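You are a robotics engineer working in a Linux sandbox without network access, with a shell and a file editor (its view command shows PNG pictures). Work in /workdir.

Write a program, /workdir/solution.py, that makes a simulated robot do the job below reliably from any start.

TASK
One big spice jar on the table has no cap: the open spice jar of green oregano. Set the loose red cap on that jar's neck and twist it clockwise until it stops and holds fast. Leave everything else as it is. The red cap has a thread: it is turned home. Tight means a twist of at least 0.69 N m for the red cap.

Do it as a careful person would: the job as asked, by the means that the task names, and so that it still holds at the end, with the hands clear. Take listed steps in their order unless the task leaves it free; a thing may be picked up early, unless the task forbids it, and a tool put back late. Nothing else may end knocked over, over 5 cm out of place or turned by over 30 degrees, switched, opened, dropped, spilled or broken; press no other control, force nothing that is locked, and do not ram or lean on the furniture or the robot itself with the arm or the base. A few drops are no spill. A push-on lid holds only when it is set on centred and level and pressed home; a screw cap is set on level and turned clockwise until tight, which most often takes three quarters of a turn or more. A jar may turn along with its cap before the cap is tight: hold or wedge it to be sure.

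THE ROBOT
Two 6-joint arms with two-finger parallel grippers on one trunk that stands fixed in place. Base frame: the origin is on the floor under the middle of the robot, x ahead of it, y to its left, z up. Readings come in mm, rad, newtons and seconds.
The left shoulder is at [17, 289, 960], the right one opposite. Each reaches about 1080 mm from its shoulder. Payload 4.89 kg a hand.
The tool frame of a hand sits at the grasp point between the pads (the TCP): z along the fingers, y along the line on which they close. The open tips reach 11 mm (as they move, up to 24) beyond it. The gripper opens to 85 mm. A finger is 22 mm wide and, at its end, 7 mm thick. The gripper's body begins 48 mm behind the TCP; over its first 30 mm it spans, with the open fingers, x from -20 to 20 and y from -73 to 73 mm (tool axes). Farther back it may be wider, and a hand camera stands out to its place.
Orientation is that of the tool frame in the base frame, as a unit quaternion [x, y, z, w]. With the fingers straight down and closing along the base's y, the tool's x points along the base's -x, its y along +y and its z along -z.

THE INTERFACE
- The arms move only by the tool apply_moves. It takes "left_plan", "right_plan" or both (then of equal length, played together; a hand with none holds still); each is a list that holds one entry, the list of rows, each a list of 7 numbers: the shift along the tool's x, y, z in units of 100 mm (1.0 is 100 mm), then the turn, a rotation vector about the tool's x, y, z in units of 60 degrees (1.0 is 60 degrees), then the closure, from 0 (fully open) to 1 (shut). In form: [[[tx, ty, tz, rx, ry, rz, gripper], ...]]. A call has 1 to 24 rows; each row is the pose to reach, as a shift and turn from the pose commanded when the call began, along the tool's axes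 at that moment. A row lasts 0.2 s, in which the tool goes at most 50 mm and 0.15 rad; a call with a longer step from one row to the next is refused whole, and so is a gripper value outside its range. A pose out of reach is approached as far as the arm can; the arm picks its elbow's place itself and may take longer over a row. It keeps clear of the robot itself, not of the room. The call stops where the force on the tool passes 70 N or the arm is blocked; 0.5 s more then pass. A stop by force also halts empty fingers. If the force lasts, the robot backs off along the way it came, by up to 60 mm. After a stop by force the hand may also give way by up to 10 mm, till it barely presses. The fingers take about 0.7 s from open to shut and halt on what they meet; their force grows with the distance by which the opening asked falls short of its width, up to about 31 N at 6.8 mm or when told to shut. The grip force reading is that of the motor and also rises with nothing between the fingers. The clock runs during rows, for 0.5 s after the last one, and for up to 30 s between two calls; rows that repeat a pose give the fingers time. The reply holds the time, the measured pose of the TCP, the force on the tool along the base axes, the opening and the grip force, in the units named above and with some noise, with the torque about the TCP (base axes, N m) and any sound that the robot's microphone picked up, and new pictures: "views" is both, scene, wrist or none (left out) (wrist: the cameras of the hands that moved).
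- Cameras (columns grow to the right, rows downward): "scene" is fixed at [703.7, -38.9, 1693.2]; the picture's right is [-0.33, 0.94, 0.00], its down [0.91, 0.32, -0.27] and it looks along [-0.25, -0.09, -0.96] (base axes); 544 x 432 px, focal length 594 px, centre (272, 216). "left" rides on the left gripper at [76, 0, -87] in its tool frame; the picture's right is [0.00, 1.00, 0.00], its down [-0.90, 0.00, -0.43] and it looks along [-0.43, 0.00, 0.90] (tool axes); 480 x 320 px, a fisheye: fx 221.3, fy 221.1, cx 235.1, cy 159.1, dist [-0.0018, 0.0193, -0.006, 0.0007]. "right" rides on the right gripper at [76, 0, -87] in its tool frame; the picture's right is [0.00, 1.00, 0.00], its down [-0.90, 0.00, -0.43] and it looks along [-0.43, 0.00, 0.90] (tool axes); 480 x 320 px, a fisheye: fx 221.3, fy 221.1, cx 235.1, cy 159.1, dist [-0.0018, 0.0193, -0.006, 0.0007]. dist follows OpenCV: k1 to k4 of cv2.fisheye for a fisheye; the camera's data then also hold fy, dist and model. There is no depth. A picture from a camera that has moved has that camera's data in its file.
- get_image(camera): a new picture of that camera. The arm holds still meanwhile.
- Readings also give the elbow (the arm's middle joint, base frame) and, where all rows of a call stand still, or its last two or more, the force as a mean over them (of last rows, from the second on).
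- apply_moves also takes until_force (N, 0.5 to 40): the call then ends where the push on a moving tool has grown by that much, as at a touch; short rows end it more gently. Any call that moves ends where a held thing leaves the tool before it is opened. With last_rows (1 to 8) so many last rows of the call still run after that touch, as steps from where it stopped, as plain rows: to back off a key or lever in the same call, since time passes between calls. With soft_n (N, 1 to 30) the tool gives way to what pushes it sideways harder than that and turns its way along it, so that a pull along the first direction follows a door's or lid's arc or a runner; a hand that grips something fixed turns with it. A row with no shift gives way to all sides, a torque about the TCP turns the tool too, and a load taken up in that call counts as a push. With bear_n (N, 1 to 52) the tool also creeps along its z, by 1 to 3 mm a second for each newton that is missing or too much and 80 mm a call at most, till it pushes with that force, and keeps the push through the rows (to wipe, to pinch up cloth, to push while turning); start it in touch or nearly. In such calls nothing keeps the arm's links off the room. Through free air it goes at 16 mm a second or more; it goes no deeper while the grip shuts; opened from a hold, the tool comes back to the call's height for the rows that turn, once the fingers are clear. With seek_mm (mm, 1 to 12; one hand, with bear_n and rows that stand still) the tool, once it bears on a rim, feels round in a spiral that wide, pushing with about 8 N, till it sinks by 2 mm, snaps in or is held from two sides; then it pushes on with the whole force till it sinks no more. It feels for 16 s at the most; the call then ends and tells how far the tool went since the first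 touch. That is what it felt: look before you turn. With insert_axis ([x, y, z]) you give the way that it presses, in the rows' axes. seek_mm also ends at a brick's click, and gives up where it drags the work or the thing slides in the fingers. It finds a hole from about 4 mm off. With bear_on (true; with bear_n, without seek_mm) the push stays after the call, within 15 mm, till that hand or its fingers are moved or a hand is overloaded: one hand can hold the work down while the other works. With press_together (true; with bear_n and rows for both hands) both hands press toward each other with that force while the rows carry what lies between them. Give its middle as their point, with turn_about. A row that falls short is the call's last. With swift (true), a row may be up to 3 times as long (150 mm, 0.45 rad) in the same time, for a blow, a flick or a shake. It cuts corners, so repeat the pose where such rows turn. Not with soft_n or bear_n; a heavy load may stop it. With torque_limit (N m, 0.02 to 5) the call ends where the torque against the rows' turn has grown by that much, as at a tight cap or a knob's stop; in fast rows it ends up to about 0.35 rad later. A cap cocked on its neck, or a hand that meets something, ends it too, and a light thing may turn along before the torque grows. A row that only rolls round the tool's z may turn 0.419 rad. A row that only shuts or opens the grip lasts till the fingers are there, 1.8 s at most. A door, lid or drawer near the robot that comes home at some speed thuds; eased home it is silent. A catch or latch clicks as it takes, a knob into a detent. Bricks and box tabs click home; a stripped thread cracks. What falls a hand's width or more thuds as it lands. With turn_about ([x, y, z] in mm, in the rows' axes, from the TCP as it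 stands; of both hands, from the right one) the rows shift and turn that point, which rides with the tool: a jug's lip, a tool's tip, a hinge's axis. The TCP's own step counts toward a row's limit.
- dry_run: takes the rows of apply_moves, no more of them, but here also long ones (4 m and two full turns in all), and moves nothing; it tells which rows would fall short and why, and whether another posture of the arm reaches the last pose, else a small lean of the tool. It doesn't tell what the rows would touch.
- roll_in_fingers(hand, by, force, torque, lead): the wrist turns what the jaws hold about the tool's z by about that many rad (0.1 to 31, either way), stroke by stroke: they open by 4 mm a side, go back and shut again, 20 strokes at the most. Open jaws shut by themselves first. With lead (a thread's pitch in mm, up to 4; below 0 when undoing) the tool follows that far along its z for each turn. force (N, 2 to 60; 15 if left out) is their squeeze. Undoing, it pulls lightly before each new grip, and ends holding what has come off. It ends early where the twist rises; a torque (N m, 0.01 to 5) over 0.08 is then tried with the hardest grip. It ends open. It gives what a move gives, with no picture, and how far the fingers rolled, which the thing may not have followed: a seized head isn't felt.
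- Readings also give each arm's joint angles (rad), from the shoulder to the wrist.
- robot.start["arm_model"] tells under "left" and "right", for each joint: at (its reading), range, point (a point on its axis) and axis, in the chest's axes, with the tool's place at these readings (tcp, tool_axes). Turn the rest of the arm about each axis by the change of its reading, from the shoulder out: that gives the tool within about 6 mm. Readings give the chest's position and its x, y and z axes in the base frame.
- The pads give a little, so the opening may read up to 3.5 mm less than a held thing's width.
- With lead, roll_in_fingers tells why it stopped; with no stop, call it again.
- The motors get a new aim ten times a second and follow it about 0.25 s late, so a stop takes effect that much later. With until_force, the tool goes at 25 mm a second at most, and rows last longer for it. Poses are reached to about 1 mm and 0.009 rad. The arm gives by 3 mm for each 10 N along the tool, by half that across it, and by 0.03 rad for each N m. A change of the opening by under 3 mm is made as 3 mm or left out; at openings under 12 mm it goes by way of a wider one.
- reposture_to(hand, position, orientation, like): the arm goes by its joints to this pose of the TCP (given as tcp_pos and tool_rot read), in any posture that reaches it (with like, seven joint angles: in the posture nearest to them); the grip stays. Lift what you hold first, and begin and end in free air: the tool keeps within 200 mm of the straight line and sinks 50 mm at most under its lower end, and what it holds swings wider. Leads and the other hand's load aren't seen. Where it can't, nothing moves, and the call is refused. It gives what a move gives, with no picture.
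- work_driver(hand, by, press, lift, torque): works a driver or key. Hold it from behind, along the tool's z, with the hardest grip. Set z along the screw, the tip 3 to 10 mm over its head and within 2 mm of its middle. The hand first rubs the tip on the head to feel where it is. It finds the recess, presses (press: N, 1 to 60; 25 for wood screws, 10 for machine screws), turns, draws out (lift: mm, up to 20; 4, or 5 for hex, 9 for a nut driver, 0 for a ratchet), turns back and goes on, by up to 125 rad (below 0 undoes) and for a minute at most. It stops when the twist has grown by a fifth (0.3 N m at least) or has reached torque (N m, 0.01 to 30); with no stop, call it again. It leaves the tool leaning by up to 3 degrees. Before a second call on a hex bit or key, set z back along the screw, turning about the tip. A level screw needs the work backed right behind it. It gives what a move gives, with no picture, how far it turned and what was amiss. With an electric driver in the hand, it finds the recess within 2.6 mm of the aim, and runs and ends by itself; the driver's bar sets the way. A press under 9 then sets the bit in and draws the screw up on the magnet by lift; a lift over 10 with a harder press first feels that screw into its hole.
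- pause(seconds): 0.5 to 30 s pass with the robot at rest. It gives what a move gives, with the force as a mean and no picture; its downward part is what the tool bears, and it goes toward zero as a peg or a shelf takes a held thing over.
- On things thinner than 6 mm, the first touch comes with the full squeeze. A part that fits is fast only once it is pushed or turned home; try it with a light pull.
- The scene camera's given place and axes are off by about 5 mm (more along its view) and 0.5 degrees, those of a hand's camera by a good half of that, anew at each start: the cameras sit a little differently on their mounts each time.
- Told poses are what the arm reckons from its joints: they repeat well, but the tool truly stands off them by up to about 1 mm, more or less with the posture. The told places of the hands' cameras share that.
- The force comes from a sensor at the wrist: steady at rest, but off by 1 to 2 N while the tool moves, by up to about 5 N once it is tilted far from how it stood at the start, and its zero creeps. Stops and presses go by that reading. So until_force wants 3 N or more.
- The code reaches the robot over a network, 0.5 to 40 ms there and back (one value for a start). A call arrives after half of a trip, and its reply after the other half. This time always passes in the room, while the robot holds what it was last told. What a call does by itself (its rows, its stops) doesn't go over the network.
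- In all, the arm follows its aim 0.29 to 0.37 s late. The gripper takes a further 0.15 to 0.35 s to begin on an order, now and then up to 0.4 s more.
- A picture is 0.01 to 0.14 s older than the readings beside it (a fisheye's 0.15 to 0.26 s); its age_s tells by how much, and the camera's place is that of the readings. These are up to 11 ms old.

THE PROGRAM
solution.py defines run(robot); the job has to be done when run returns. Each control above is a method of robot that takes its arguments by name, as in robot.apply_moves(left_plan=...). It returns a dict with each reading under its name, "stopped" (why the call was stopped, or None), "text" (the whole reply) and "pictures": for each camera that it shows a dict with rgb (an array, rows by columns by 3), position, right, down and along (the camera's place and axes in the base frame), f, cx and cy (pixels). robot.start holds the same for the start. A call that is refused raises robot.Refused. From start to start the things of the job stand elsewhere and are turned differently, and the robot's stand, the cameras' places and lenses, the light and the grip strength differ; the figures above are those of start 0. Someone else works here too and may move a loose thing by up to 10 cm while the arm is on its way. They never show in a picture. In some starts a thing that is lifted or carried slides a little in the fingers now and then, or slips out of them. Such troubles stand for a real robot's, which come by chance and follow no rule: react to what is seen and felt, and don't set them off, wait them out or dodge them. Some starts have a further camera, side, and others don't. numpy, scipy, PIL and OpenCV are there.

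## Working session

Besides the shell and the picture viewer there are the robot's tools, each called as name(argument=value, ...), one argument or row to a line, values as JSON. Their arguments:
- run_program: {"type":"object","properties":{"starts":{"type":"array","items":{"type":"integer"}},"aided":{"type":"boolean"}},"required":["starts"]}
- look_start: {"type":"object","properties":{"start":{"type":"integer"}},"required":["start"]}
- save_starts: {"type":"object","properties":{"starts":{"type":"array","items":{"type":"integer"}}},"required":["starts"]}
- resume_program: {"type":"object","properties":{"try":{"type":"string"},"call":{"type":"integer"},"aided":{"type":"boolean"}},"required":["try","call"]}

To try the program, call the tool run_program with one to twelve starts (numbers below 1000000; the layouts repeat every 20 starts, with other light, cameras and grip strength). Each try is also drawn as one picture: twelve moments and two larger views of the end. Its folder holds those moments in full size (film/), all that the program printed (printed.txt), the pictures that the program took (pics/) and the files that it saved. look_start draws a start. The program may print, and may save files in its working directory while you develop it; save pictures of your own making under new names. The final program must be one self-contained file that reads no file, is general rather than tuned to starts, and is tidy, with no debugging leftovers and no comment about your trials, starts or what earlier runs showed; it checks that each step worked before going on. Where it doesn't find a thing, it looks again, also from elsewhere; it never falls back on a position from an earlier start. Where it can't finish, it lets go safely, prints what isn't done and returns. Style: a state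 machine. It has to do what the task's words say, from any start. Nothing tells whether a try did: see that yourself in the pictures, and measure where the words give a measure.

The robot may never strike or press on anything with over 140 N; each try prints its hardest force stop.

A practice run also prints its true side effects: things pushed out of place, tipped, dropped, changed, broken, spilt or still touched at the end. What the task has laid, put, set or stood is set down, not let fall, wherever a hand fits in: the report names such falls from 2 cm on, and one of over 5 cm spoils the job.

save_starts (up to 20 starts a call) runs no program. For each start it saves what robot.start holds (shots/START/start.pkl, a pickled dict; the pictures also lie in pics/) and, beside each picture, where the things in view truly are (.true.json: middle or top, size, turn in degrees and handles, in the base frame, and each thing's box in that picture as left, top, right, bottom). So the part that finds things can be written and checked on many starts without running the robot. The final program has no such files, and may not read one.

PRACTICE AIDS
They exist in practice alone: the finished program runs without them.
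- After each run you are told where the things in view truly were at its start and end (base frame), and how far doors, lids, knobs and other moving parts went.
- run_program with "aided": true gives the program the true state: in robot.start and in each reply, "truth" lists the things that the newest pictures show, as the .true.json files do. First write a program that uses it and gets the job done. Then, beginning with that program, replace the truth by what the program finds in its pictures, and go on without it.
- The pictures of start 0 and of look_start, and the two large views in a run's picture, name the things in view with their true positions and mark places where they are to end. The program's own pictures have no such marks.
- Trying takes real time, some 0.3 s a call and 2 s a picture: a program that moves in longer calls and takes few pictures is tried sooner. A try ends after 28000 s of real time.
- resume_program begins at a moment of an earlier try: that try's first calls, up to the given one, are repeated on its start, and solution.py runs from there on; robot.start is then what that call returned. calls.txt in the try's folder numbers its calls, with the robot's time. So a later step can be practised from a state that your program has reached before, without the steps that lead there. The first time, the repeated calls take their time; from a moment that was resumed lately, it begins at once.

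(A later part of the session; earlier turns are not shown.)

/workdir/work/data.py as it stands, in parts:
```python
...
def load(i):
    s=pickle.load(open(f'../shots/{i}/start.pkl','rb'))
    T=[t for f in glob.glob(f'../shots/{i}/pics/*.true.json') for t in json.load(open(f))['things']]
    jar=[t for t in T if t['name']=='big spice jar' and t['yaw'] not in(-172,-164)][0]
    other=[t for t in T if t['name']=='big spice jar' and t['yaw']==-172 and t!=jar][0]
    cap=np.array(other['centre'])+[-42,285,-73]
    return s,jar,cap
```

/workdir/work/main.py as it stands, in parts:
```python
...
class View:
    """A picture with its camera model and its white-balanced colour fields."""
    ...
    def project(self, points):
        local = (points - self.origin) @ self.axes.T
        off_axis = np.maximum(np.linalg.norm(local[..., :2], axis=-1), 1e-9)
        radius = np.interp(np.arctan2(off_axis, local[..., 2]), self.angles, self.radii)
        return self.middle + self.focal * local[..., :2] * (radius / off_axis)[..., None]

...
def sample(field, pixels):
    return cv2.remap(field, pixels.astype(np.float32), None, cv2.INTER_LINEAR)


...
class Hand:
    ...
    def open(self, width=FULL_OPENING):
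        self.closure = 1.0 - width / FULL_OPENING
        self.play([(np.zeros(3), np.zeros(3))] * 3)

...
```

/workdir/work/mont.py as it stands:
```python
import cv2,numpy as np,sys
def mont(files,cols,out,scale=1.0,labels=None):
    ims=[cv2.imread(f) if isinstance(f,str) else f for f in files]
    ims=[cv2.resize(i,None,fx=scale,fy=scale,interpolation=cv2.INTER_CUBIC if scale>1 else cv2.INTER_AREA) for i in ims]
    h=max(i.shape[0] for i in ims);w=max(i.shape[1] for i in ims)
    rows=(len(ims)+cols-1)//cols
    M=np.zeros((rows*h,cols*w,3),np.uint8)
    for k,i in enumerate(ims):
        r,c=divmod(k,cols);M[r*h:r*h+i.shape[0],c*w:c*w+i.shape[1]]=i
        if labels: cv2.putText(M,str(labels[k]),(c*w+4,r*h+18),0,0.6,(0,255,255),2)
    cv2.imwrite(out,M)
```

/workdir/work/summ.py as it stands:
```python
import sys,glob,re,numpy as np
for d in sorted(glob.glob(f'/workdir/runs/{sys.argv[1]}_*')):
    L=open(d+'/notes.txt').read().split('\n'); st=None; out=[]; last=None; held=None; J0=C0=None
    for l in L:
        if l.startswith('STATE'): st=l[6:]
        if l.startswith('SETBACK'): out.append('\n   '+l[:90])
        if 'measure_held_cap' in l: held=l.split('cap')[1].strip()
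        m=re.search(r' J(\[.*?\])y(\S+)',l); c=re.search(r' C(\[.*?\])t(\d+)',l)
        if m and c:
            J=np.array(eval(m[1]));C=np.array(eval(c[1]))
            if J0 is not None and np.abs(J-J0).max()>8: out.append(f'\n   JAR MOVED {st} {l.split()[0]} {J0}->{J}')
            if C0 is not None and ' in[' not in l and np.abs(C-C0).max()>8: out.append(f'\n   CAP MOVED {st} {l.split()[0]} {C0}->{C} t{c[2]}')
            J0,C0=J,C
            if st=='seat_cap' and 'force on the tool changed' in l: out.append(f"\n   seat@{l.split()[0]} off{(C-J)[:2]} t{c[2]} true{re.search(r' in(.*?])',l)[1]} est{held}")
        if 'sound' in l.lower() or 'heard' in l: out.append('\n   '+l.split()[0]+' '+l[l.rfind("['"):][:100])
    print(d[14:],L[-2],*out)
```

run_program(
  starts=[18,19,20,21,22,23,24,25,26,27,28,29],
  aided=true,
)

```text
start 18: the program ran to its end; ended at 155 s after 80 calls; force stops 0; side effects: none; picture: runs/013_start18/film.png
truly, at the start (base frame, mm): big spice jar middle [638.0, -41.0, 842.0], turned 177.0 degrees; red cap middle [692.0, -185.0, 935.0], turned -172.0 degrees; red cap middle [700.0, -265.0, 935.0], turned -164.0 degrees; lid middle [785.0, -315.0, 988.0], turned -130.0 degrees; big spice jar middle [692.0, -185.0, 842.0], turned -172.0 degrees; big spice jar middle [700.0, -265.0, 842.0], turned -164.0 degrees; small pot lid middle [765.0, 25.0, 893.0], turned -180.0 degrees; slotted wooden block middle [818.0, 230.0, 852.0], turned 179.0 degrees; red cap middle [650.0, 100.0, 769.0], turned -180.0 degrees; vinegar bottle middle [785.0, -315.0, 876.0], turned -130.0 degrees; clear food tub middle [797.0, -122.0, 820.0], turned -180.0 degrees; steel pot middle [765.0, 25.0, 817.0], turned -180.0 degrees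; flatbread press lid middle [667.0, -480.0, 886.0], turned to 0.0 degrees (shut 0.0, open 60.0)
truly, at the end (base frame, mm): big spice jar middle [638.0, -41.0, 842.0], turned 177.0 degrees; red cap middle [638.0, -41.0, 935.0], turned 36.0 degrees; red cap middle [700.0, -265.0, 935.0], turned -164.0 degrees; red cap middle [692.0, -185.0, 935.0], turned -172.0 degrees; small pot lid middle [765.0, 25.0, 893.0], turned -180.0 degrees; lid middle [785.0, -315.0, 988.0], turned -130.0 degrees; flatbread press lid middle [667.0, -480.0, 886.0], turned to 0.0 degrees (shut 0.0, open 60.0); big spice jar middle [700.0, -265.0, 842.0], turned -164.0 degrees; big spice jar middle [692.0, -185.0, 842.0], turned -172.0 degrees; steel pot middle [765.0, 25.0, 817.0], turned -180.0 degrees; round flatbread press middle [680.0, -503.0, 891.0], turned -152.0 degrees; slotted wooden block middle [818.0, 230.0, 852.0], turned 179.0 degrees; vinegar bottle middle [785.0, -315.0, 876.0], turned -130.0 degrees
truly, parts that move: flatbread press lid turns from 0 (shut) to 60 (open) degrees: 0 at the start, 0 to 0 on the way, 0 at the end
Done: the cap is on the jar, turned by 262 degrees and tightened with 1.03 N m.

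start 19: the program ran to its end; ended at 183 s after 96 calls; force stops 1, the hardest at 82 N; side effects: none; picture: runs/013_start19/film.png
truly, at the start (base frame, mm): big spice jar middle [629.0, 15.0, 842.0], turned 10.0 degrees; red cap middle [692.0, -185.0, 935.0], turned -172.0 degrees; red cap middle [700.0, -265.0, 935.0], turned -164.0 degrees; lid middle [785.0, -315.0, 988.0], turned -130.0 degrees; big spice jar middle [692.0, -185.0, 842.0], turned -172.0 degrees; big spice jar middle [700.0, -265.0, 842.0], turned -164.0 degrees; small pot lid middle [765.0, 25.0, 893.0], turned 180.0 degrees; red cap middle [650.0, 100.0, 769.0], turned 180.0 degrees; vinegar bottle middle [785.0, -315.0, 876.0], turned -130.0 degrees; clear food tub middle [797.0, -122.0, 820.0], turned 180.0 degrees; slotted wooden block middle [818.0, 230.0, 852.0], turned 179.0 degrees; flatbread press lid middle [667.0, -480.0, 886.0], turned to 0.0 degrees (shut 0.0, open 60.0)
truly, at the end (base frame, mm): big spice jar middle [629.0, 14.0, 842.0], turned 9.0 degrees; red cap middle [629.0, 14.0, 935.0], turned 52.0 degrees; red cap middle [700.0, -265.0, 935.0], turned -164.0 degrees; red cap middle [692.0, -185.0, 935.0], turned -172.0 degrees; small pot lid middle [765.0, 25.0, 893.0], turned 180.0 degrees; lid middle [785.0, -315.0, 988.0], turned -130.0 degrees; flatbread press lid middle [667.0, -480.0, 886.0], turned to 0.0 degrees (shut 0.0, open 60.0); big spice jar middle [700.0, -265.0, 842.0], turned -164.0 degrees; big spice jar middle [692.0, -185.0, 842.0], turned -172.0 degrees; steel pot middle [765.0, 25.0, 817.0], turned 180.0 degrees; slotted wooden block middle [818.0, 230.0, 852.0], turned 179.0 degrees; round flatbread press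 middle [679.0, -503.0, 891.0], turned -152.0 degrees; vinegar bottle middle [785.0, -315.0, 876.0], turned -130.0 degrees
truly, parts that move: flatbread press lid turns from 0 (shut) to 60 (open) degrees: 0 at the start, 0 to 0 on the way, 0 at the end
setback measure_jar the left hand did not get where it should
setback survey the left hand did not get where it should
Done: the cap is on the jar, turned by 263 degrees and tightened with 1.02 N m.

start 20: the program ran to its end; ended at 151 s after 81 calls; force stops 0; side effects: none; picture: runs/013_start20/film.png
truly, at the start (base frame, mm): big spice jar middle [634.0, -109.0, 842.0], turned -5.0 degrees; red cap middle [700.0, -315.0, 935.0], turned -164.0 degrees; red cap middle [692.0, -235.0, 935.0], turned -172.0 degrees; lid middle [785.0, -365.0, 988.0], turned -130.0 degrees; big spice jar middle [700.0, -315.0, 842.0], turned -164.0 degrees; big spice jar middle [692.0, -235.0, 842.0], turned -172.0 degrees; flatbread press lid middle [667.0, -530.0, 886.0], turned to 0.0 degrees (shut 0.0, open 60.0); vinegar bottle middle [785.0, -365.0, 876.0], turned -130.0 degrees; small pot lid middle [765.0, -25.0, 893.0], turned -180.0 degrees; round flatbread press middle [680.0, -553.0, 891.0], turned -152.0 degrees; red cap middle [650.0, 50.0, 769.0], turned -180.0 degrees; slotted wooden block middle [818.0, 180.0, 852.0], turned 179.0 degrees; white cap middle [865.0, -565.0, 1029.0], turned -160.0 degrees; clear food tub middle [797.0, -172.0, 820.0], turned -180.0 degrees; steel pot middle [765.0, -25.0, 817.0], turned -180.0 degrees
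truly, at the end (base frame, mm): big spice jar middle [634.0, -109.0, 842.0], turned -6.0 degrees; red cap middle [700.0, -315.0, 935.0], turned -164.0 degrees; red cap middle [692.0, -235.0, 935.0], turned -172.0 degrees; red cap middle [634.0, -109.0, 935.0], turned 34.0 degrees; small pot lid middle [765.0, -25.0, 893.0], turned -180.0 degrees; lid middle [785.0, -365.0, 988.0], turned -130.0 degrees; big spice jar middle [700.0, -315.0, 842.0], turned -164.0 degrees; big spice jar middle [692.0, -235.0, 842.0], turned -172.0 degrees; flatbread press lid middle [667.0, -530.0, 886.0], turned to 0.0 degrees (shut 0.0, open 60.0); slotted wooden block middle [818.0, 180.0, 852.0], turned 179.0 degrees; steel pot middle [765.0, -25.0, 817.0], turned -180.0 degrees; vinegar bottle middle [785.0, -365.0, 876.0], turned -130.0 degrees; round flatbread press middle [680.0, -553.0, 891.0], turned -152.0 degrees
truly, parts that move: flatbread press lid turns from 0 (shut) to 60 (open) degrees: 0 at the start, 0 to 0 on the way, 0 at the end
Done: the cap is on the jar, turned by 263 degrees and tightened with 1.05 N m.

start 21: the program ran to its end; ended at 154 s after 78 calls; force stops 0; side effects: none; picture: runs/013_start21/film.png
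truly, at the start (base frame, mm): big spice jar middle [638.0, -44.0, 842.0], turned 88.0 degrees; red cap middle [692.0, -185.0, 935.0], turned -172.0 degrees; red cap middle [700.0, -265.0, 935.0], turned -164.0 degrees; lid middle [785.0, -315.0, 988.0], turned -130.0 degrees; big spice jar middle [692.0, -185.0, 842.0], turned -172.0 degrees; big spice jar middle [700.0, -265.0, 842.0], turned -164.0 degrees; red cap middle [650.0, 100.0, 769.0], turned -180.0 degrees; small pot lid middle [765.0, 25.0, 893.0], turned -180.0 degrees; slotted wooden block middle [818.0, 230.0, 852.0], turned 179.0 degrees; vinegar bottle middle [785.0, -315.0, 876.0], turned -130.0 degrees; flatbread press lid middle [667.0, -480.0, 886.0], turned to 0.0 degrees (shut 0.0, open 60.0); clear food tub middle [797.0, -122.0, 820.0], turned -180.0 degrees
truly, at the end (base frame, mm): big spice jar middle [638.0, -43.0, 842.0], turned 88.0 degrees; red cap middle [638.0, -43.0, 935.0], turned 34.0 degrees; red cap middle [700.0, -265.0, 935.0], turned -164.0 degrees; red cap middle [692.0, -185.0, 935.0], turned -172.0 degrees; small pot lid middle [765.0, 25.0, 893.0], turned -180.0 degrees; lid middle [785.0, -315.0, 988.0], turned -130.0 degrees; flatbread press lid middle [667.0, -480.0, 886.0], turned to 0.0 degrees (shut 0.0, open 60.0); big spice jar middle [700.0, -265.0, 842.0], turned -164.0 degrees; steel pot middle [765.0, 25.0, 817.0], turned -180.0 degrees; big spice jar middle [692.0, -185.0, 842.0], turned -172.0 degrees; slotted wooden block middle [818.0, 230.0, 852.0], turned 179.0 degrees; round flatbread press middle [680.0, -503.0, 891.0], turned -152.0 degrees; vinegar bottle middle [785.0, -315.0, 876.0], turned -130.0 degrees; clear food tub middle [797.0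, -122.0, 820.0], turned -180.0 degrees
truly, parts that move: flatbread press lid turns from 0 (shut) to 60 (open) degrees: 0 at the start, 0 to 0 on the way, 0 at the end
Done: the cap is on the jar, turned by 263 degrees and tightened with 1.03 N m.

start 22: the program ran to its end; ended at 154 s after 78 calls; force stops 0; side effects: none; picture: runs/013_start22/film.png
truly, at the start (base frame, mm): big spice jar middle [682.0, -8.0, 842.0], turned 67.0 degrees; red cap middle [750.0, -215.0, 935.0], turned -164.0 degrees; red cap middle [742.0, -135.0, 935.0], turned -172.0 degrees; lid middle [835.0, -265.0, 988.0], turned -130.0 degrees; big spice jar middle [750.0, -215.0, 842.0], turned -164.0 degrees; flatbread press lid middle [717.0, -430.0, 886.0], turned to 0.0 degrees (shut 0.0, open 60.0); big spice jar middle [742.0, -135.0, 842.0], turned -172.0 degrees; red cap middle [700.0, 150.0, 769.0], turned 180.0 degrees; round flatbread press middle [729.0, -453.0, 891.0], turned -152.0 degrees; vinegar bottle middle [835.0, -265.0, 876.0], turned -130.0 degrees; slotted wooden block middle [868.0, 280.0, 852.0], turned 179.0 degrees; small pot lid middle [815.0, 75.0, 893.0], turned 180.0 degrees; steel pot middle [815.0, 75.0, 817.0], turned 180.0 degrees
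truly, at the end (base frame, mm): big spice jar middle [682.0, -8.0, 842.0], turned 67.0 degrees; red cap middle [682.0, -8.0, 935.0], turned 46.0 degrees; small pot lid middle [815.0, 75.0, 893.0], turned 180.0 degrees; red cap middle [742.0, -135.0, 935.0], turned -172.0 degrees; red cap middle [750.0, -215.0, 935.0], turned -164.0 degrees; flatbread press lid middle [717.0, -430.0, 886.0], turned to 0.0 degrees (shut 0.0, open 60.0); steel pot middle [815.0, 75.0, 817.0], turned 180.0 degrees; lid middle [835.0, -265.0, 988.0], turned -130.0 degrees; big spice jar middle [742.0, -135.0, 842.0], turned -172.0 degrees; round flatbread press middle [729.0, -453.0, 891.0], turned -152.0 degrees; big spice jar middle [750.0, -215.0, 842.0], turned -164.0 degrees; slotted wooden block middle [868.0, 280.0, 852.0], turned 179.0 degrees; clear food tub middle [847.0, -72.0, 820.0], turned 180.0 degrees
truly, parts that move: flatbread press lid turns from 0 (shut) to 60 (open) degrees: 0 at the start, 0 to 0 on the way, 0 at the end
Done: the cap is on the jar, turned by 262 degrees and tightened with 1.01 N m.

start 23: the program ran to its end; ended at 159 s after 83 calls; force stops 0; side effects: none; picture: runs/013_start23/film.png
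truly, at the start (base frame, mm): big spice jar middle [628.0, -72.0, 842.0], turned -80.0 degrees; red cap middle [692.0, -185.0, 935.0], turned -172.0 degrees; red cap middle [700.0, -265.0, 935.0], turned -164.0 degrees; lid middle [785.0, -315.0, 988.0], turned -130.0 degrees; big spice jar middle [692.0, -185.0, 842.0], turned -172.0 degrees; big spice jar middle [700.0, -265.0, 842.0], turned -164.0 degrees; red cap middle [650.0, 100.0, 769.0], turned 180.0 degrees; small pot lid middle [765.0, 25.0, 893.0], turned 180.0 degrees; slotted wooden block middle [818.0, 230.0, 852.0], turned 179.0 degrees; flatbread press lid middle [667.0, -480.0, 886.0], turned to 0.0 degrees (shut 0.0, open 60.0); vinegar bottle middle [785.0, -315.0, 876.0], turned -130.0 degrees; steel pot middle [765.0, 25.0, 817.0], turned 180.0 degrees
truly, at the end (base frame, mm): big spice jar middle [626.0, -73.0, 842.0], turned -81.0 degrees; red cap middle [626.0, -73.0, 935.0], turned 36.0 degrees; red cap middle [700.0, -265.0, 935.0], turned -164.0 degrees; small pot lid middle [765.0, 25.0, 893.0], turned 180.0 degrees; red cap middle [692.0, -185.0, 935.0], turned -172.0 degrees; lid middle [785.0, -315.0, 988.0], turned -130.0 degrees; flatbread press lid middle [667.0, -480.0, 886.0], turned to 0.0 degrees (shut 0.0, open 60.0); steel pot middle [765.0, 25.0, 817.0], turned 180.0 degrees; big spice jar middle [700.0, -265.0, 842.0], turned -164.0 degrees; slotted wooden block middle [818.0, 230.0, 852.0], turned 179.0 degrees; big spice jar middle [692.0, -185.0, 842.0], turned -172.0 degrees; round flatbread press middle [679.0, -503.0, 891.0], turned -152.0 degrees; vinegar bottle middle [785.0, -315.0, 876.0], turned -130.0 degrees; clear food tub middle [797.0, -122.0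, 820.0], turned 180.0 degrees
truly, parts that move: flatbread press lid turns from 0 (shut) to 60 (open) degrees: 0 at the start, 0 to 0 on the way, 0 at the end
Done: the cap is on the jar, turned by 263 degrees and tightened with 1.06 N m.

start 24: the program ran to its end; ended at 162 s after 81 calls; force stops 0; side effects: none; picture: runs/013_start24/film.png
truly, at the start (base frame, mm): big spice jar middle [683.0, 1.0, 842.0], turned 176.0 degrees; red cap middle [742.0, -185.0, 935.0], turned -172.0 degrees; red cap middle [750.0, -265.0, 935.0], turned -164.0 degrees; red cap middle [700.0, 100.0, 769.0], turned 180.0 degrees; lid middle [835.0, -315.0, 988.0], turned -130.0 degrees; big spice jar middle [742.0, -185.0, 842.0], turned -172.0 degrees; big spice jar middle [750.0, -265.0, 842.0], turned -164.0 degrees; small pot lid middle [815.0, 25.0, 893.0], turned 180.0 degrees; slotted wooden block middle [868.0, 230.0, 852.0], turned 179.0 degrees; flatbread press lid middle [717.0, -480.0, 886.0], turned to 0.0 degrees (shut 0.0, open 60.0); steel pot middle [815.0, 25.0, 817.0], turned 180.0 degrees; vinegar bottle middle [835.0, -315.0, 876.0], turned -130.0 degrees
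truly, at the end (base frame, mm): big spice jar middle [684.0, 1.0, 842.0], turned 176.0 degrees; red cap middle [684.0, 1.0, 935.0], turned 57.0 degrees; small pot lid middle [815.0, 25.0, 893.0], turned 180.0 degrees; red cap middle [750.0, -265.0, 935.0], turned -164.0 degrees; red cap middle [742.0, -185.0, 935.0], turned -172.0 degrees; steel pot middle [815.0, 25.0, 817.0], turned 180.0 degrees; flatbread press lid middle [717.0, -480.0, 886.0], turned to 0.0 degrees (shut 0.0, open 60.0); slotted wooden block middle [868.0, 230.0, 852.0], turned 179.0 degrees; lid middle [835.0, -315.0, 988.0], turned -130.0 degrees; big spice jar middle [750.0, -265.0, 842.0], turned -164.0 degrees; big spice jar middle [742.0, -185.0, 842.0], turned -172.0 degrees; round flatbread press middle [729.0, -503.0, 891.0], turned -152.0 degrees
truly, parts that move: flatbread press lid turns from 0 (shut) to 60 (open) degrees: 0 at the start, 0 to 0 on the way, 0 at the end
Done: the cap is on the jar, turned by 262 degrees and tightened with 1.02 N m.

start 25: the program ran to its end; ended at 154 s after 77 calls; force stops 0; side effects: none; picture: runs/013_start25/film.png
truly, at the start (base frame, mm): big spice jar middle [633.0, 31.0, 842.0], turned -17.0 degrees; red cap middle [700.0, -215.0, 935.0], turned -164.0 degrees; lid middle [785.0, -265.0, 988.0], turned -130.0 degrees; red cap middle [692.0, -135.0, 935.0], turned -172.0 degrees; big spice jar middle [700.0, -215.0, 842.0], turned -164.0 degrees; vinegar bottle middle [785.0, -265.0, 876.0], turned -130.0 degrees; big spice jar middle [692.0, -135.0, 842.0], turned -172.0 degrees; flatbread press lid middle [667.0, -430.0, 886.0], turned to 0.0 degrees (shut 0.0, open 60.0); round flatbread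 press middle [679.0, -453.0, 891.0], turned -152.0 degrees; white cap middle [865.0, -465.0, 1029.0], turned -160.0 degrees; clear food tub middle [797.0, -72.0, 820.0], turned 180.0 degrees; clear bag middle [885.0, -175.0, 808.0]; napkin ring middle [859.0, -175.0, 777.0], turned -180.0 degrees; small pot lid middle [765.0, 75.0, 893.0], turned 180.0 degrees; gallon jug middle [869.0, -478.0, 891.0], turned -160.0 degrees; napkin ring middle [911.0, -175.0, 777.0], turned 180.0 degrees
truly, at the end (base frame, mm): big spice jar middle [633.0, 30.0, 842.0], turned -18.0 degrees; red cap middle [633.0, 30.0, 935.0], turned 39.0 degrees; red cap middle [700.0, -215.0, 935.0], turned -164.0 degrees; flatbread press lid middle [667.0, -430.0, 886.0], turned to 0.0 degrees (shut 0.0, open 60.0); red cap middle [692.0, -135.0, 935.0], turned -172.0 degrees; lid middle [785.0, -265.0, 988.0], turned -130.0 degrees; small pot lid middle [765.0, 75.0, 893.0], turned 180.0 degrees; round flatbread press middle [679.0, -453.0, 891.0], turned -152.0 degrees; big spice jar middle [700.0, -215.0, 842.0], turned -164.0 degrees; big spice jar middle [692.0, -135.0, 842.0], turned -172.0 degrees; vinegar bottle middle [785.0, -265.0, 876.0], turned -130.0 degrees; steel pot middle [765.0, 75.0, 817.0], turned 180.0 degrees; slotted wooden block middle [818.0, 280.0, 852.0], turned 179.0 degrees
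truly, parts that move: flatbread press lid turns from 0 (shut) to 60 (open) degrees: 0 at the start, 0 to 0 on the way, 0 at the end
Done: the cap is on the jar, turned by 262 degrees and tightened with 1.02 N m.

start 26: the program ran to its end; ended at 156 s after 85 calls; force stops 0; side effects: none; picture: runs/013_start26/film.png
truly, at the start (base frame, mm): big spice jar middle [632.0, -20.0, 842.0], turned -18.0 degrees; red cap middle [700.0, -215.0, 935.0], turned -164.0 degrees; lid middle [785.0, -265.0, 988.0], turned -130.0 degrees; red cap middle [692.0, -135.0, 935.0], turned -172.0 degrees; big spice jar middle [700.0, -215.0, 842.0], turned -164.0 degrees; vinegar bottle middle [785.0, -265.0, 876.0], turned -130.0 degrees; flatbread press lid middle [667.0, -430.0, 886.0], turned to 0.0 degrees (shut 0.0, open 60.0); big spice jar middle [692.0, -135.0, 842.0], turned -172.0 degrees; white cap middle [865.0, -465.0, 1029.0], turned -160.0 degrees; round flatbread press middle [679.0, -453.0, 891.0], turned -152.0 degrees; clear food tub middle [797.0, -72.0, 820.0], turned 180.0 degrees; clear bag middle [885.0, -175.0, 808.0]; napkin ring middle [859.0, -175.0, 777.0], turned -180.0 degrees; small pot lid middle [765.0, 75.0, 893.0], turned 180.0 degrees; gallon jug middle [869.0, -478.0, 891.0], turned -160.0 degrees; red cap middle [650.0, 150.0, 769.0], turned 180.0 degrees
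truly, at the end (base frame, mm): big spice jar middle [632.0, -21.0, 842.0], turned -19.0 degrees; red cap middle [632.0, -21.0, 935.0], turned 35.0 degrees; red cap middle [700.0, -215.0, 935.0], turned -164.0 degrees; flatbread press lid middle [667.0, -430.0, 886.0], turned to 0.0 degrees (shut 0.0, open 60.0); small pot lid middle [765.0, 75.0, 893.0], turned 180.0 degrees; red cap middle [692.0, -135.0, 935.0], turned -172.0 degrees; lid middle [785.0, -265.0, 988.0], turned -130.0 degrees; round flatbread press middle [679.0, -453.0, 891.0], turned -152.0 degrees; big spice jar middle [700.0, -215.0, 842.0], turned -164.0 degrees; steel pot middle [765.0, 75.0, 817.0], turned 180.0 degrees; big spice jar middle [692.0, -135.0, 842.0], turned -172.0 degrees; vinegar bottle middle [785.0, -265.0, 876.0], turned -130.0 degrees; slotted wooden block middle [818.0, 280.0, 852.0], turned 179.0 degrees; clear food tub middle [797.0, -72.0, 820.0], turned 180.0 degrees
truly, parts that move: flatbread press lid turns from 0 (shut) to 60 (open) degrees: 0 at the start, 0 to 0 on the way, 0 at the end
Done: the cap is on the jar, turned by 262 degrees and tightened with 1.01 N m.

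start 27: the program ran to its end; ended at 151 s after 80 calls; force stops 0; side effects: none; picture: runs/013_start27/film.png
truly, at the start (base frame, mm): big spice jar middle [678.0, -34.0, 842.0], turned 108.0 degrees; red cap middle [750.0, -265.0, 935.0], turned -164.0 degrees; red cap middle [742.0, -185.0, 935.0], turned -172.0 degrees; lid middle [835.0, -315.0, 988.0], turned -130.0 degrees; big spice jar middle [750.0, -265.0, 842.0], turned -164.0 degrees; big spice jar middle [742.0, -185.0, 842.0], turned -172.0 degrees; flatbread press lid middle [717.0, -480.0, 886.0], turned to 0.0 degrees (shut 0.0, open 60.0); vinegar bottle middle [835.0, -315.0, 876.0], turned -130.0 degrees; round flatbread press middle [729.0, -503.0, 891.0], turned -152.0 degrees; red cap middle [700.0, 100.0, 769.0], turned 180.0 degrees; white cap middle [915.0, -515.0, 1029.0], turned -160.0 degrees; clear food tub middle [847.0, -122.0, 820.0], turned 180.0 degrees; small pot lid middle [815.0, 25.0, 893.0], turned 180.0 degrees; slotted wooden block middle [868.0, 230.0, 852.0], turned 179.0 degrees; clear bag middle [935.0, -225.0, 808.0]; napkin ring middle [909.0, -225.0, 777.0], turned -180.0 degrees
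truly, at the end (base frame, mm): big spice jar middle [678.0, -34.0, 842.0], turned 108.0 degrees; red cap middle [678.0, -34.0, 935.0], turned 39.0 degrees; small pot lid middle [815.0, 25.0, 893.0], turned 180.0 degrees; red cap middle [750.0, -265.0, 935.0], turned -164.0 degrees; red cap middle [742.0, -185.0, 935.0], turned -172.0 degrees; flatbread press lid middle [717.0, -480.0, 886.0], turned to 0.0 degrees (shut 0.0, open 60.0); steel pot middle [815.0, 25.0, 817.0], turned 180.0 degrees; lid middle [835.0, -315.0, 988.0], turned -130.0 degrees; big spice jar middle [750.0, -265.0, 842.0], turned -164.0 degrees; big spice jar middle [742.0, -185.0, 842.0], turned -172.0 degrees; slotted wooden block middle [868.0, 230.0, 852.0], turned 179.0 degrees; round flatbread press middle [729.0, -503.0, 891.0], turned -152.0 degrees
truly, parts that move: flatbread press lid turns from 0 (shut) to 60 (open) degrees: 0 at the start, 0 to 0 on the way, 0 at the end
Done: the cap is on the jar, turned by 262 degrees and tightened with 1.03 N m.

start 28: the program ran to its end; ended at 158 s after 79 calls; force stops 0; side effects: none; picture: runs/013_start28/film.png
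truly, at the start (base frame, mm): big spice jar middle [635.0, -60.0, 842.0], turned -171.0 degrees; red cap middle [692.0, -185.0, 935.0], turned -172.0 degrees; red cap middle [700.0, -265.0, 935.0], turned -164.0 degrees; lid middle [785.0, -315.0, 988.0], turned -130.0 degrees; big spice jar middle [692.0, -185.0, 842.0], turned -172.0 degrees; big spice jar middle [700.0, -265.0, 842.0], turned -164.0 degrees; small pot lid middle [765.0, 25.0, 893.0], turned 180.0 degrees; red cap middle [650.0, 100.0, 769.0], turned 180.0 degrees; flatbread press lid middle [667.0, -480.0, 886.0], turned to 0.0 degrees (shut 0.0, open 60.0); slotted wooden block middle [818.0, 230.0, 852.0], turned 179.0 degrees; vinegar bottle middle [785.0, -315.0, 876.0], turned -130.0 degrees; steel pot middle [765.0, 25.0, 817.0], turned 180.0 degrees
truly, at the end (base frame, mm): big spice jar middle [636.0, -59.0, 842.0], turned -171.0 degrees; red cap middle [636.0, -59.0, 935.0], turned 38.0 degrees; red cap middle [700.0, -265.0, 935.0], turned -164.0 degrees; red cap middle [692.0, -185.0, 935.0], turned -172.0 degrees; small pot lid middle [765.0, 25.0, 893.0], turned 180.0 degrees; lid middle [785.0, -315.0, 988.0], turned -130.0 degrees; flatbread press lid middle [667.0, -480.0, 886.0], turned to 0.0 degrees (shut 0.0, open 60.0); big spice jar middle [700.0, -265.0, 842.0], turned -164.0 degrees; big spice jar middle [692.0, -185.0, 842.0], turned -172.0 degrees; steel pot middle [765.0, 25.0, 817.0], turned 180.0 degrees; round flatbread press middle [679.0, -503.0, 891.0], turned -152.0 degrees; slotted wooden block middle [818.0, 230.0, 852.0], turned 179.0 degrees; vinegar bottle middle [785.0, -315.0, 876.0], turned -130.0 degrees
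truly, parts that move: flatbread press lid turns from 0 (shut) to 60 (open) degrees: 0 at the start, 0 to 0 on the way, 0 at the end
Done: the cap is on the jar, turned by 262 degrees and tightened with 1.02 N m.

start 29: the program ran to its end; ended at 157 s after 79 calls; force stops 0; side effects: none; picture: runs/013_start29/film.png
truly, at the start (base frame, mm): big spice jar middle [627.0, -65.0, 842.0], turned 179.0 degrees; red cap middle [700.0, -265.0, 935.0], turned -164.0 degrees; red cap middle [692.0, -185.0, 935.0], turned -172.0 degrees; lid middle [785.0, -315.0, 988.0], turned -130.0 degrees; big spice jar middle [700.0, -265.0, 842.0], turned -164.0 degrees; big spice jar middle [692.0, -185.0, 842.0], turned -172.0 degrees; vinegar bottle middle [785.0, -315.0, 876.0], turned -130.0 degrees; flatbread press lid middle [667.0, -480.0, 886.0], turned to 0.0 degrees (shut 0.0, open 60.0); red cap middle [650.0, 100.0, 769.0], turned 180.0 degrees; round flatbread press middle [679.0, -503.0, 891.0], turned -152.0 degrees; clear food tub middle [797.0, -122.0, 820.0], turned 180.0 degrees; small pot lid middle [765.0, 25.0, 893.0], turned 180.0 degrees; slotted wooden block middle [818.0, 230.0, 852.0], turned 179.0 degrees; white cap middle [865.0, -515.0, 1029.0], turned -160.0 degrees; clear bag middle [885.0, -225.0, 808.0]; napkin ring middle [859.0, -225.0, 777.0], turned -180.0 degrees
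truly, at the end (base frame, mm): big spice jar middle [628.0, -65.0, 842.0], turned 178.0 degrees; red cap middle [628.0, -65.0, 935.0], turned 39.0 degrees; red cap middle [700.0, -265.0, 935.0], turned -164.0 degrees; small pot lid middle [765.0, 25.0, 893.0], turned 180.0 degrees; red cap middle [692.0, -185.0, 935.0], turned -172.0 degrees; lid middle [785.0, -315.0, 988.0], turned -130.0 degrees; flatbread press lid middle [667.0, -480.0, 886.0], turned to 0.0 degrees (shut 0.0, open 60.0); steel pot middle [765.0, 25.0, 817.0], turned 180.0 degrees; big spice jar middle [700.0, -265.0, 842.0], turned -164.0 degrees; slotted wooden block middle [818.0, 230.0, 852.0], turned 179.0 degrees; big spice jar middle [692.0, -185.0, 842.0], turned -172.0 degrees; round flatbread press middle [679.0, -503.0, 891.0], turned -152.0 degrees; vinegar bottle middle [785.0, -315.0, 876.0], turned -130.0 degrees; clear food tub middle [797.0, -122.0, 820.0], turned 180.0 degrees
truly, parts that move: flatbread press lid turns from 0 (shut) to 60 (open) degrees: 0 at the start, 0 to 0 on the way, 0 at the end
Done: the cap is on the jar, turned by 263 degrees and tightened with 1.02 N m.
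```

```bash
cd /workdir/work; python summ.py 013
```

```text
013_start18 shift [-2.6 -0.5  0. ] failed seats 0 
   seat@44 off[ 0 -1] t1 true[-1.3 -0.4 14.2] est[-1.9  0.2 17.8] 14.2 share 0.97
013_start19 shift [1.3 0.8 0. ] failed seats 0 
   SETBACK measure_jar the left hand did not get where it should 
   SETBACK survey the left hand did not get where it should 
   seat@60 off[0 0] t0 true[ 0.5  0.  13.9] est[ 0.   0.1 12.5] 14.1 share 0.87
013_start20 shift [-1.3  2.7 -0. ] failed seats 0 
   seat@44 off[0 0] t0 true[ 0.4  0.  13.3] est[-1.2 -1.3 20.6] 14.5 share 0.98
013_start21 shift [-0.6 -0.3  0. ] failed seats 0 
   seat@42 off[0 0] t0 true[-0.3 -0.2 25.1] est[-1.5  0.4 26.6] 12.7 share 0.98
013_start22 shift [ 2.1  0.8 -0. ] failed seats 0 
   seat@42 off[ 0 -1] t0 true[-0.5 -0.6 14.2] est[-0.7  0.3 17.7] 14.2 share 0.95
013_start23 shift [2.8 2.1 0. ] failed seats 0 
   seat@44 off[0 0] t0 true[ 0.2  0.4 13.6] est[-0.6 -0.4 15.7] 13.7 share 0.87
013_start24 shift [ 3.  -1.8  0. ] failed seats 0 
   seat@44 off[ 0 -1] t0 true[-0.5  0.1 25. ] est[-0.3 -0.6 29.7] 12.4 share 0.94
013_start25 shift [ 1.2  0.6 -0. ] failed seats 0 
   seat@40 off[0 0] t0 true[-0.6 -0.  13.5] est[ 0.  -0.4 15.7] 15.2 share 0.94
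013_start26 shift [ 4.5 -0.5  0. ] failed seats 0 
   seat@48 off[0 0] t0 true[-1.6 -0.1 17.6] est[-0.1  0.4 23.6] 13.6 share 0.86
013_start27 shift [-3.4  1.2 -0. ] failed seats 0 
   seat@44 off[0 0] t0 true[ 0.3 -0.3 13.8] est[ 0.2  0.2 11.7] 14.1 share 0.95
013_start28 shift [-0.1 -3.8  0. ] failed seats 0 
   seat@42 off[0 0] t0 true[ 0.6 -0.2 13.2] est[ 0.  -1.2 17.6] 14.5 share 0.94
013_start29 shift [-1.1  0.8  0. ] failed seats 0 
   seat@42 off[1 0] t0 true[-0.4 -0.  13.5] est[-0.3 -0.8 13.1] 14.8 share 0.92
```

```bash
cd /workdir/runs; head -36 013_start19/notes.txt | grep -v "pic#" | sed -e 's/ rw[0-9.]*//' | cut -c1-260; for s in 21 24 26; do echo == $s;  awk '/STATE regrip/{exit}1' 013_start$s/notes.txt | grep -E "STATE| in\[" | sed -E 's/^ *([0-9]+ t[0-9.]+).* w([0-9.]+) .* C(\[[^]]*\]t[0-9]+).*in(\[[^]]*\]).*/\1 w\2 \3 \4/' | tr '\n' ';'; echo; done
```

```text
STATE get_ready
  1 t2.1 R[ 450.  -299.8 1149.4][0.  0.  0.4] L[ 484.2  282.  1109.6] w85.3 F[0.1 0.  0. ] T-0.02 q0.009 J[629, 15, 842]y10 C[650, 100, 769]t0y180  
  2 t6.3  L[ 484.2  282.1 1109.6] w85.3 F[0.3 0.  0.1] T-0.01 q0.009 J[629, 15, 842]y10 C[650, 100, 769]t0y180  
STATE survey
  3 t8.6  L[ 559.9  119.8 1109.8] w85.3 F[-0.1  0.5  0.1] T-0.02 q0.307 J[629, 15, 842]y10 C[650, 100, 769]t0y180  
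      find_caps [array([655.7,  96.1, 758.1])]
      find_herb [625.   25.  845.6]
STATE measure_jar
  6 t11.4  L[668.9  87.5 987.6] w85.3 F[-0.2  0.1  0.1] T0.01 q1.267 J[629, 15, 842]y10 C[650, 100, 769]t0y180  
      find_herb [635.   15.  891.6]
      measure_mouth [630.5  14.4 891.6] 10.0 share 0.84
  8 t12.7  L[673.6  76.4 989. ] w85.3 F[0.3 0.2 0.2] T0.01 q1.274 J[629, 15, 842]y10 C[650, 100, 769]t0y180  
      find_herb [635.   20.  891.6]
      measure_mouth [630.   15.4 891.6] 9.5 share 0.82
  10 t18.2  L[597.1 -32.1 989.6] w85.3 F[0.2 0.4 0.3] T-0.02 q-1.299 J[629, 15, 842]y10 C[650, 100, 769]t0y180  
  11 t19.9  L[586.5 -46.7 989.5] w85.3 F[ 0.5  0.7 -0.2] T-0.02 q-1.653 J[629, 15, 842]y10 C[650, 100, 769]t0y180  
      find_herb [ 400.  -225.   891.6]
      measure_mouth [ 414.1 -225.   891.6] -51.4 share 0.66
  13 t22.4  L[ 429.3 -228.5  982.3] w85.3 F[ 4.9  6.6 -1.1] T0.06 q-1.379 J[629, 15, 842]y10 C[650, 100, 769]t0y180 stopped in row 10 (left hand): the force on the tool passed its limit at 82 N (the readings are from after the 
SETBACK measure_jar the left hand did not get where it should
STATE recover
  14 t24.1  L[ 429.4 -227.6  983.9] w72.4 F[3.6 8.5 1.3] T-0.05 q-1.361 J[629, 15, 842]y10 C[650, 100, 769]t0y180  
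  15 t25.4 R[ 431.3 -320.6 1098.9][-2.1 -7.6  0.7] L[ 429.4 -227.7  983.9] w72.4 F[3.8 8.6 1.2] T-0.05 q-1.361 J[629, 15, 842]y10 C[650, 100, 769]t0y180  
  16 t26.8 R[ 385.7 -319.  1099.7][1.5 1.  1.7] L[ 428.9 -228.1  982.8] w72.4 F[ 0.6 -0.2 -0.1] T0.01 q-1.353 J[629, 15, 842]y10 C[650, 100, 769]t0y180  
  17 t28.9 R[ 386.  -319.2 1250. ][1.1 1.  1.1] L[ 429.  -228.   982.8] w72.4 F[ 0.6  0.1 -0.1] T0.01 q-1.353 J[629, 15, 842]y10 C[650, 100, 769]t0y180  
  18 t30.9 R[ 448.3 -299.5 1106.9][-6.7 -7.2 26.8] L[ 430.8 -224.2  970.5] w72.4 F[  8.3   8.7 -24.7] T0.24 q-1.356 J[629, 15, 842]y10 C[650, 100, 769]t0y180  
STATE get_ready
STATE survey
  19 t35.4  L[ 556.2  114.7 1127.3] w72.4 F[-0.3 -0.1 -0.2] T0.0 q0.316 J[629, 15, 842]y10 C[650, 100, 769]t0y180  
SETBACK survey the left hand did not get where it should
STATE recover
== 21
STATE get_ready;STATE survey;STATE measure_jar;STATE pick_cap;20 t37.6 w72.4 [650, 100, 769]t0 [-0.4 -2.1  9.6];21 t38.8 w72.4 [650, 100, 769]t0 [ 0.1 -1.5 15.1];23 t41.4 w55.8 [651, 100, 770]t0 [-0.5 -0.6 14.3];24 t44.8 w55.8 [629, 155, 985]t0 [-0.4  0.4 14.4];STATE hold_jar;25 t50.0 w55.1 [650, 32, 975]t13 [-1.2  0.1 25.3];27 t53.0 w55.1 [650, 32, 975]t13 [-0.9  0.2 25.3];28 t55.0 w55.1 [650, 32, 975]t13 [-1.   0.2 25.3];29 t56.4 w55.1 [650, 32, 975]t13 [-1.1  0.2 25.3];30 t57.7 w55.1 [650, 32, 975]t13 [-1.   0.2 25.3];32 t61.8 w55.1 [650, 32, 975]t13 [-0.9  0.1 25.3];33 t64.1 w55.1 [650, 32, 975]t13 [-0.9  0.1 25.3];STATE seat_cap;34 t65.3 w55.1 [650, 33, 975]t13 [-1.2  0.2 25.2];37 t67.5 w55.1 [638, -43, 984]t2 [-0.2  0.1 24.9];38 t69.0 w55.1 [637, -43, 954]t2 [-0.5  0.4 25.7];40 t70.3 w55.1 [638, -43, 953]t0 [-0.4 -0.1 25.7];42 t73.1 w55.1 [638, -43, 938]t0 [-0.3 -0.2 25.1];43 t76.1 w55.1 [638, -42, 938]t0 [-0.4 -0.1 24.7];44 t77.4 w55.1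 [638, -42, 938]t0 [-0.6 -0.4 24.8];45 t78.6 w55.1 [638, -42, 938]t0 [-0.5 -0.1 24.8];46 t79.8 w55.1 [638, -42, 938]t0 [-0.2 -0.2 25.6];
== 24
STATE get_ready;STATE survey;STATE measure_jar;STATE pick_cap;22 t39.2 w72.4 [700, 100, 769]t0 [ 1.5 -1.   8.9];23 t40.5 w72.4 [700, 100, 769]t0 [ 0.9 -0.5 14.3];25 t43.2 w56.0 [700, 100, 770]t0 [ 0.7 -0.5 13.5];26 t46.7 w55.5 [683, 154, 983]t0 [ 0.6 -0.3 13.3];STATE hold_jar;27 t52.2 w55.2 [686, 80, 975]t12 [-0.6  0.  24.9];29 t55.3 w55.2 [686, 80, 975]t12 [-0.5  0.1 25. ];30 t57.4 w55.2 [686, 80, 975]t12 [-0.6  0.1 25. ];31 t58.9 w55.2 [686, 80, 975]t12 [-0.6  0.  25. ];32 t60.2 w55.2 [688, 80, 975]t12 [-0.5 -0.3 24.8];34 t64.6 w55.2 [687, 80, 975]t12 [-0.4  0.7 24.8];35 t67.0 w55.2 [688, 80, 975]t12 [-0.5 -0.3 24.8];STATE seat_cap;36 t68.3 w55.2 [688, 80, 975]t12 [-0.3 -0.2 24.8];39 t70.5 w55.2 [682, 0, 987]t2 [-0.2  0.2 25.5];40 t72.0 w55.2 [684, 0, 957]t2 [-0.7 -0.4 25.2];42 t73.4 w55.2 [683, 0, 956]t0 [-0.6  0.  25.2];44 t76.6 w55.2 [683, 0, 938]t0 [-0.5  0.1 25. ];45 t79.7 w55.2 [683, 1, 938]t0 [-0.8  0.3 24.6];46 t81.0 w55.2 [683, 1, 938]t0 [-0.9  0.3 24.7];47 t82.2 w55.2 [683, 1, 938]t0 [-0.9  0.3 24.7];48 t83.5 w55.2 [683, 1, 938]t0 [-0.7  0.3 24.8];49 t84.8 w55.2 [683, 1, 938]t0 [-0.6  0.3 25.4];
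== 26
STATE get_ready;STATE survey;STATE measure_jar;STATE pick_cap;24 t38.7 w72.4 [650, 150, 769]t0 [0.3 0.7 8.2];25 t39.9 w72.4 [650, 150, 769]t0 [-0.1  0.1 13.5];27 t41.7 w56.0 [649, 150, 770]t0 [-0.5 -0.2 12.7];28 t44.9 w55.6 [631, 202, 982]t0 [-0.5  0.3 12.8];STATE hold_jar;29 t50.1 w55.2 [646, 62, 981]t15 [-0.4 -0.2 17.3];31 t51.4 w55.2 [642, 60, 982]t15 [-1.1 -0.5 17.5];33 t54.5 w55.2 [641, 60, 982]t15 [-0.3  0.2 17.6];34 t56.5 w55.2 [641, 60, 982]t15 [-0.5  0.2 17.5];35 t57.9 w55.2 [642, 60, 982]t15 [-0.8 -0.7 17.4];36 t59.1 w55.2 [642, 60, 982]t15 [-0.8 -0.6 17.5];38 t63.4 w55.2 [642, 60, 982]t15 [-0.8 -0.6 17.4];39 t65.6 w55.2 [642, 60, 982]t15 [-0.8 -0.6 17.4];STATE seat_cap;40 t66.8 w55.2 [642, 60, 981]t15 [-0.8 -0.5 17.2];43 t69.0 w55.2 [631, -22, 987]t2 [-1.3 -0.4 17.2];44 t70.4 w55.2 [631, -22, 957]t1 [-1.1 -0.2 17.2];46 t71.6 w55.2 [632, -22, 957]t1 [-0.8 -0.8 17.2];48 t74.8 w55.2 [632, -21, 938]t0 [-1.6 -0.1 17.6];49 t77.9 w55.2 [632, -21, 937]t0 [-0.9 -0.2 17.5];50 t79.1 w55.2 [632, -21, 937]t0 [-1.  -0.2 17.6];51 t80.3 w55.2 [632, -21, 937]t0 [-1.1 -0.2 17.6];52 t81.5 w55.2 [632, -20, 938]t0 [-1.1  0.7 17. ];53 t82.7 w55.2 [632, -21, 939]t0 [-1.2 -0.3 16.9];
```

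View /workdir/runs/013_start19/film.png

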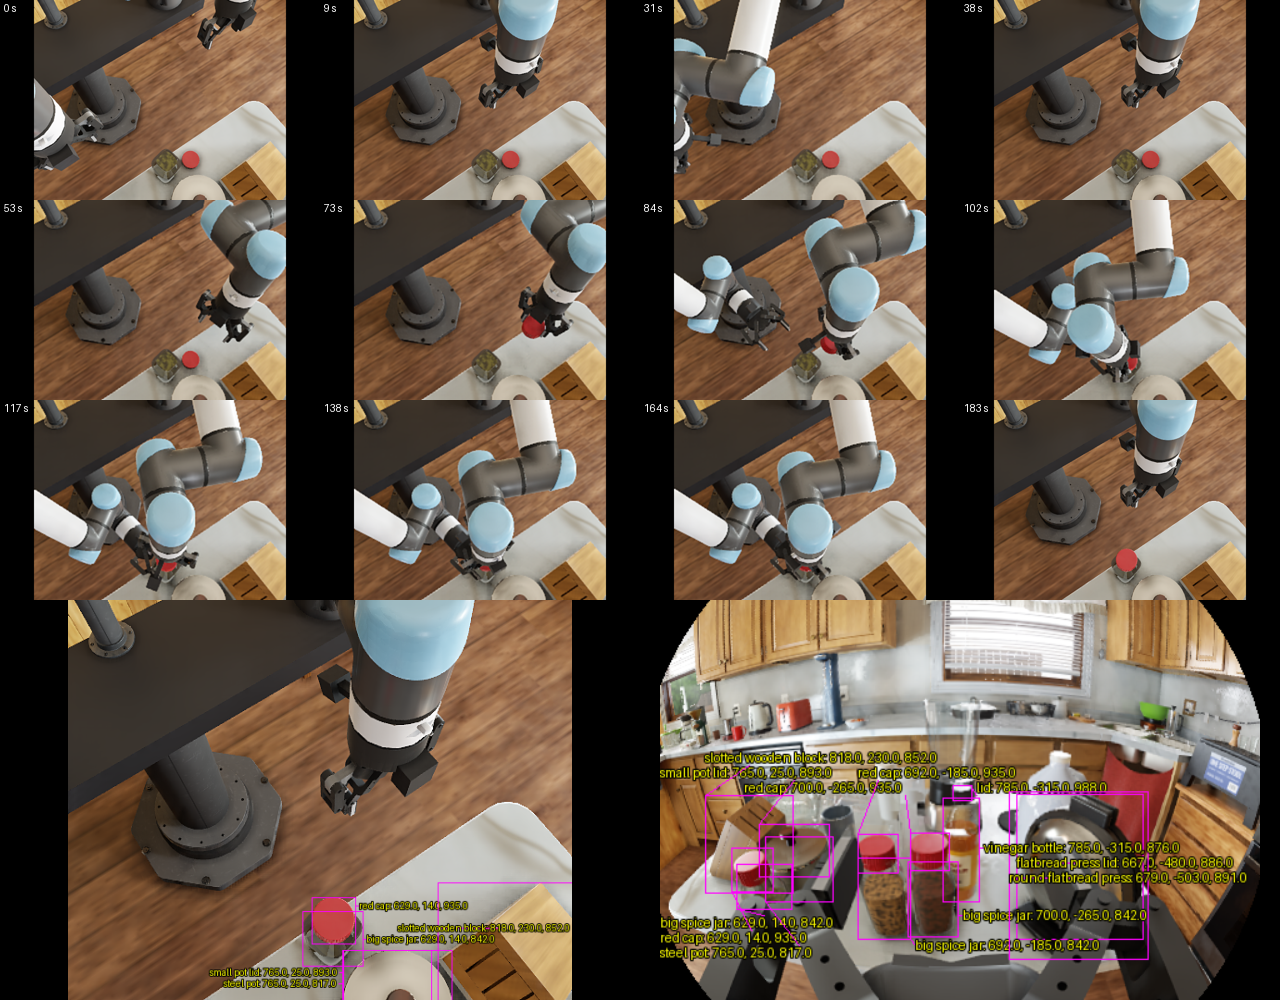

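```bash
cd /workdir/work; cat > t6.py <<'EOF'
import sys,pickle,glob
from main import *
from mont import mont
np.set_printoptions(precision=2,suppress=True,linewidth=200)
def score(views,height):
    x, y = np.meshgrid(np.arange(400, 1000, 5.0), np.arange(-600, 600, 5.0))
    plane = np.dstack([x, y, np.full_like(x, height)])
    S=[]
    for view in views:
        olive = np.clip(sample(view.oliveness, view.project(plane)), 0.0, 0.6)
        S.append(cv2.GaussianBlur(olive, (0, 0), 2.5) - cv2.GaussianBlur(olive, (0, 0), 10))
    return plane,S
for f in sorted(glob.glob('../runs/01[23]*/log.pkl')):
    L=pickle.load(open(f,'rb')); j=np.array(L[0]['jar']['centre'])
    P,S=score([View(L[0]['pic']),View(L[1]['pic'])],848)
    d=np.hypot(P[...,0]-j[0],P[...,1]-j[1]); area=(P[...,0]>=540)&(P[...,1]>-300)&(P[...,1]<450)&(P[...,0]<950)
    T=S[0]+S[1]; o=f"{f[8:19]} survey L{S[0][d<30].max():.2f} S{S[1][d<30].max():.2f} sum{T[d<30].max():.2f} other{T[(d>70)&area].max():.2f}"
    a=[];b=[];c=[]
    for e in L:
        if e['tag']=='measure_mouth':
            P,S=score([View(e['pic'])],903); a.append(S[0][d<30].max()); b.append(S[0][(d>70)&area].max());c.append(S[0][(d>70)].max())
    print(o,'| close min %.2f other-in-area %.2f anywhere %.2f'%(min(a),max(b),max(c)))
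EOF
python t6.py
```

```text
012_start11 survey L0.13 S0.25 sum0.38 other0.06 | close min 0.23 other-in-area 0.09 anywhere 0.20
012_start12 survey L0.17 S0.21 sum0.36 other0.07 | close min 0.24 other-in-area 0.15 anywhere 0.19
012_start13 survey L0.14 S0.29 sum0.42 other0.04 | close min 0.21 other-in-area 0.08 anywhere 0.16
012_start15 survey L0.15 S0.24 sum0.35 other0.09 | close min 0.21 other-in-area 0.15 anywhere 0.15
012_start16 survey L0.22 S0.18 sum0.36 other0.07 | close min 0.25 other-in-area 0.17 anywhere 0.17
012_start17 survey L0.12 S0.19 sum0.27 other0.03 | close min 0.18 other-in-area 0.11 anywhere 0.12
013_start18 survey L0.15 S0.26 sum0.39 other0.07 | close min 0.24 other-in-area 0.17 anywhere 0.17
013_start19 survey L0.16 S0.24 sum0.32 other0.06 | close min 0.23 other-in-area 0.14 anywhere 0.22
013_start20 survey L0.10 S0.21 sum0.30 other0.06 | close min 0.16 other-in-area 0.14 anywhere 0.15
013_start21 survey L0.15 S0.19 sum0.33 other0.06 | close min 0.23 other-in-area 0.17 anywhere 0.17
013_start22 survey L0.19 S0.24 sum0.38 other0.10 | close min 0.22 other-in-area 0.17 anywhere 0.17
013_start23 survey L0.14 S0.27 sum0.39 other0.06 | close min 0.26 other-in-area 0.14 anywhere 0.14
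013_start24 survey L0.24 S0.28 sum0.51 other0.06 | close min 0.24 other-in-area 0.06 anywhere 0.07
013_start25 survey L0.23 S0.21 sum0.44 other0.05 | close min 0.25 other-in-area 0.16 anywhere 0.16
013_start26 survey L0.14 S0.19 sum0.27 other0.04 | close min 0.20 other-in-area 0.12 anywhere 0.12
013_start27 survey L0.14 S0.28 sum0.42 other0.05 | close min 0.24 other-in-area 0.11 anywhere 0.16
013_start28 survey L0.13 S0.28 sum0.40 other0.07 | close min 0.19 other-in-area 0.14 anywhere 0.15
013_start29 survey L0.16 S0.26 sum0.42 other0.08 | close min 0.24 other-in-area 0.13 anywhere 0.22
```

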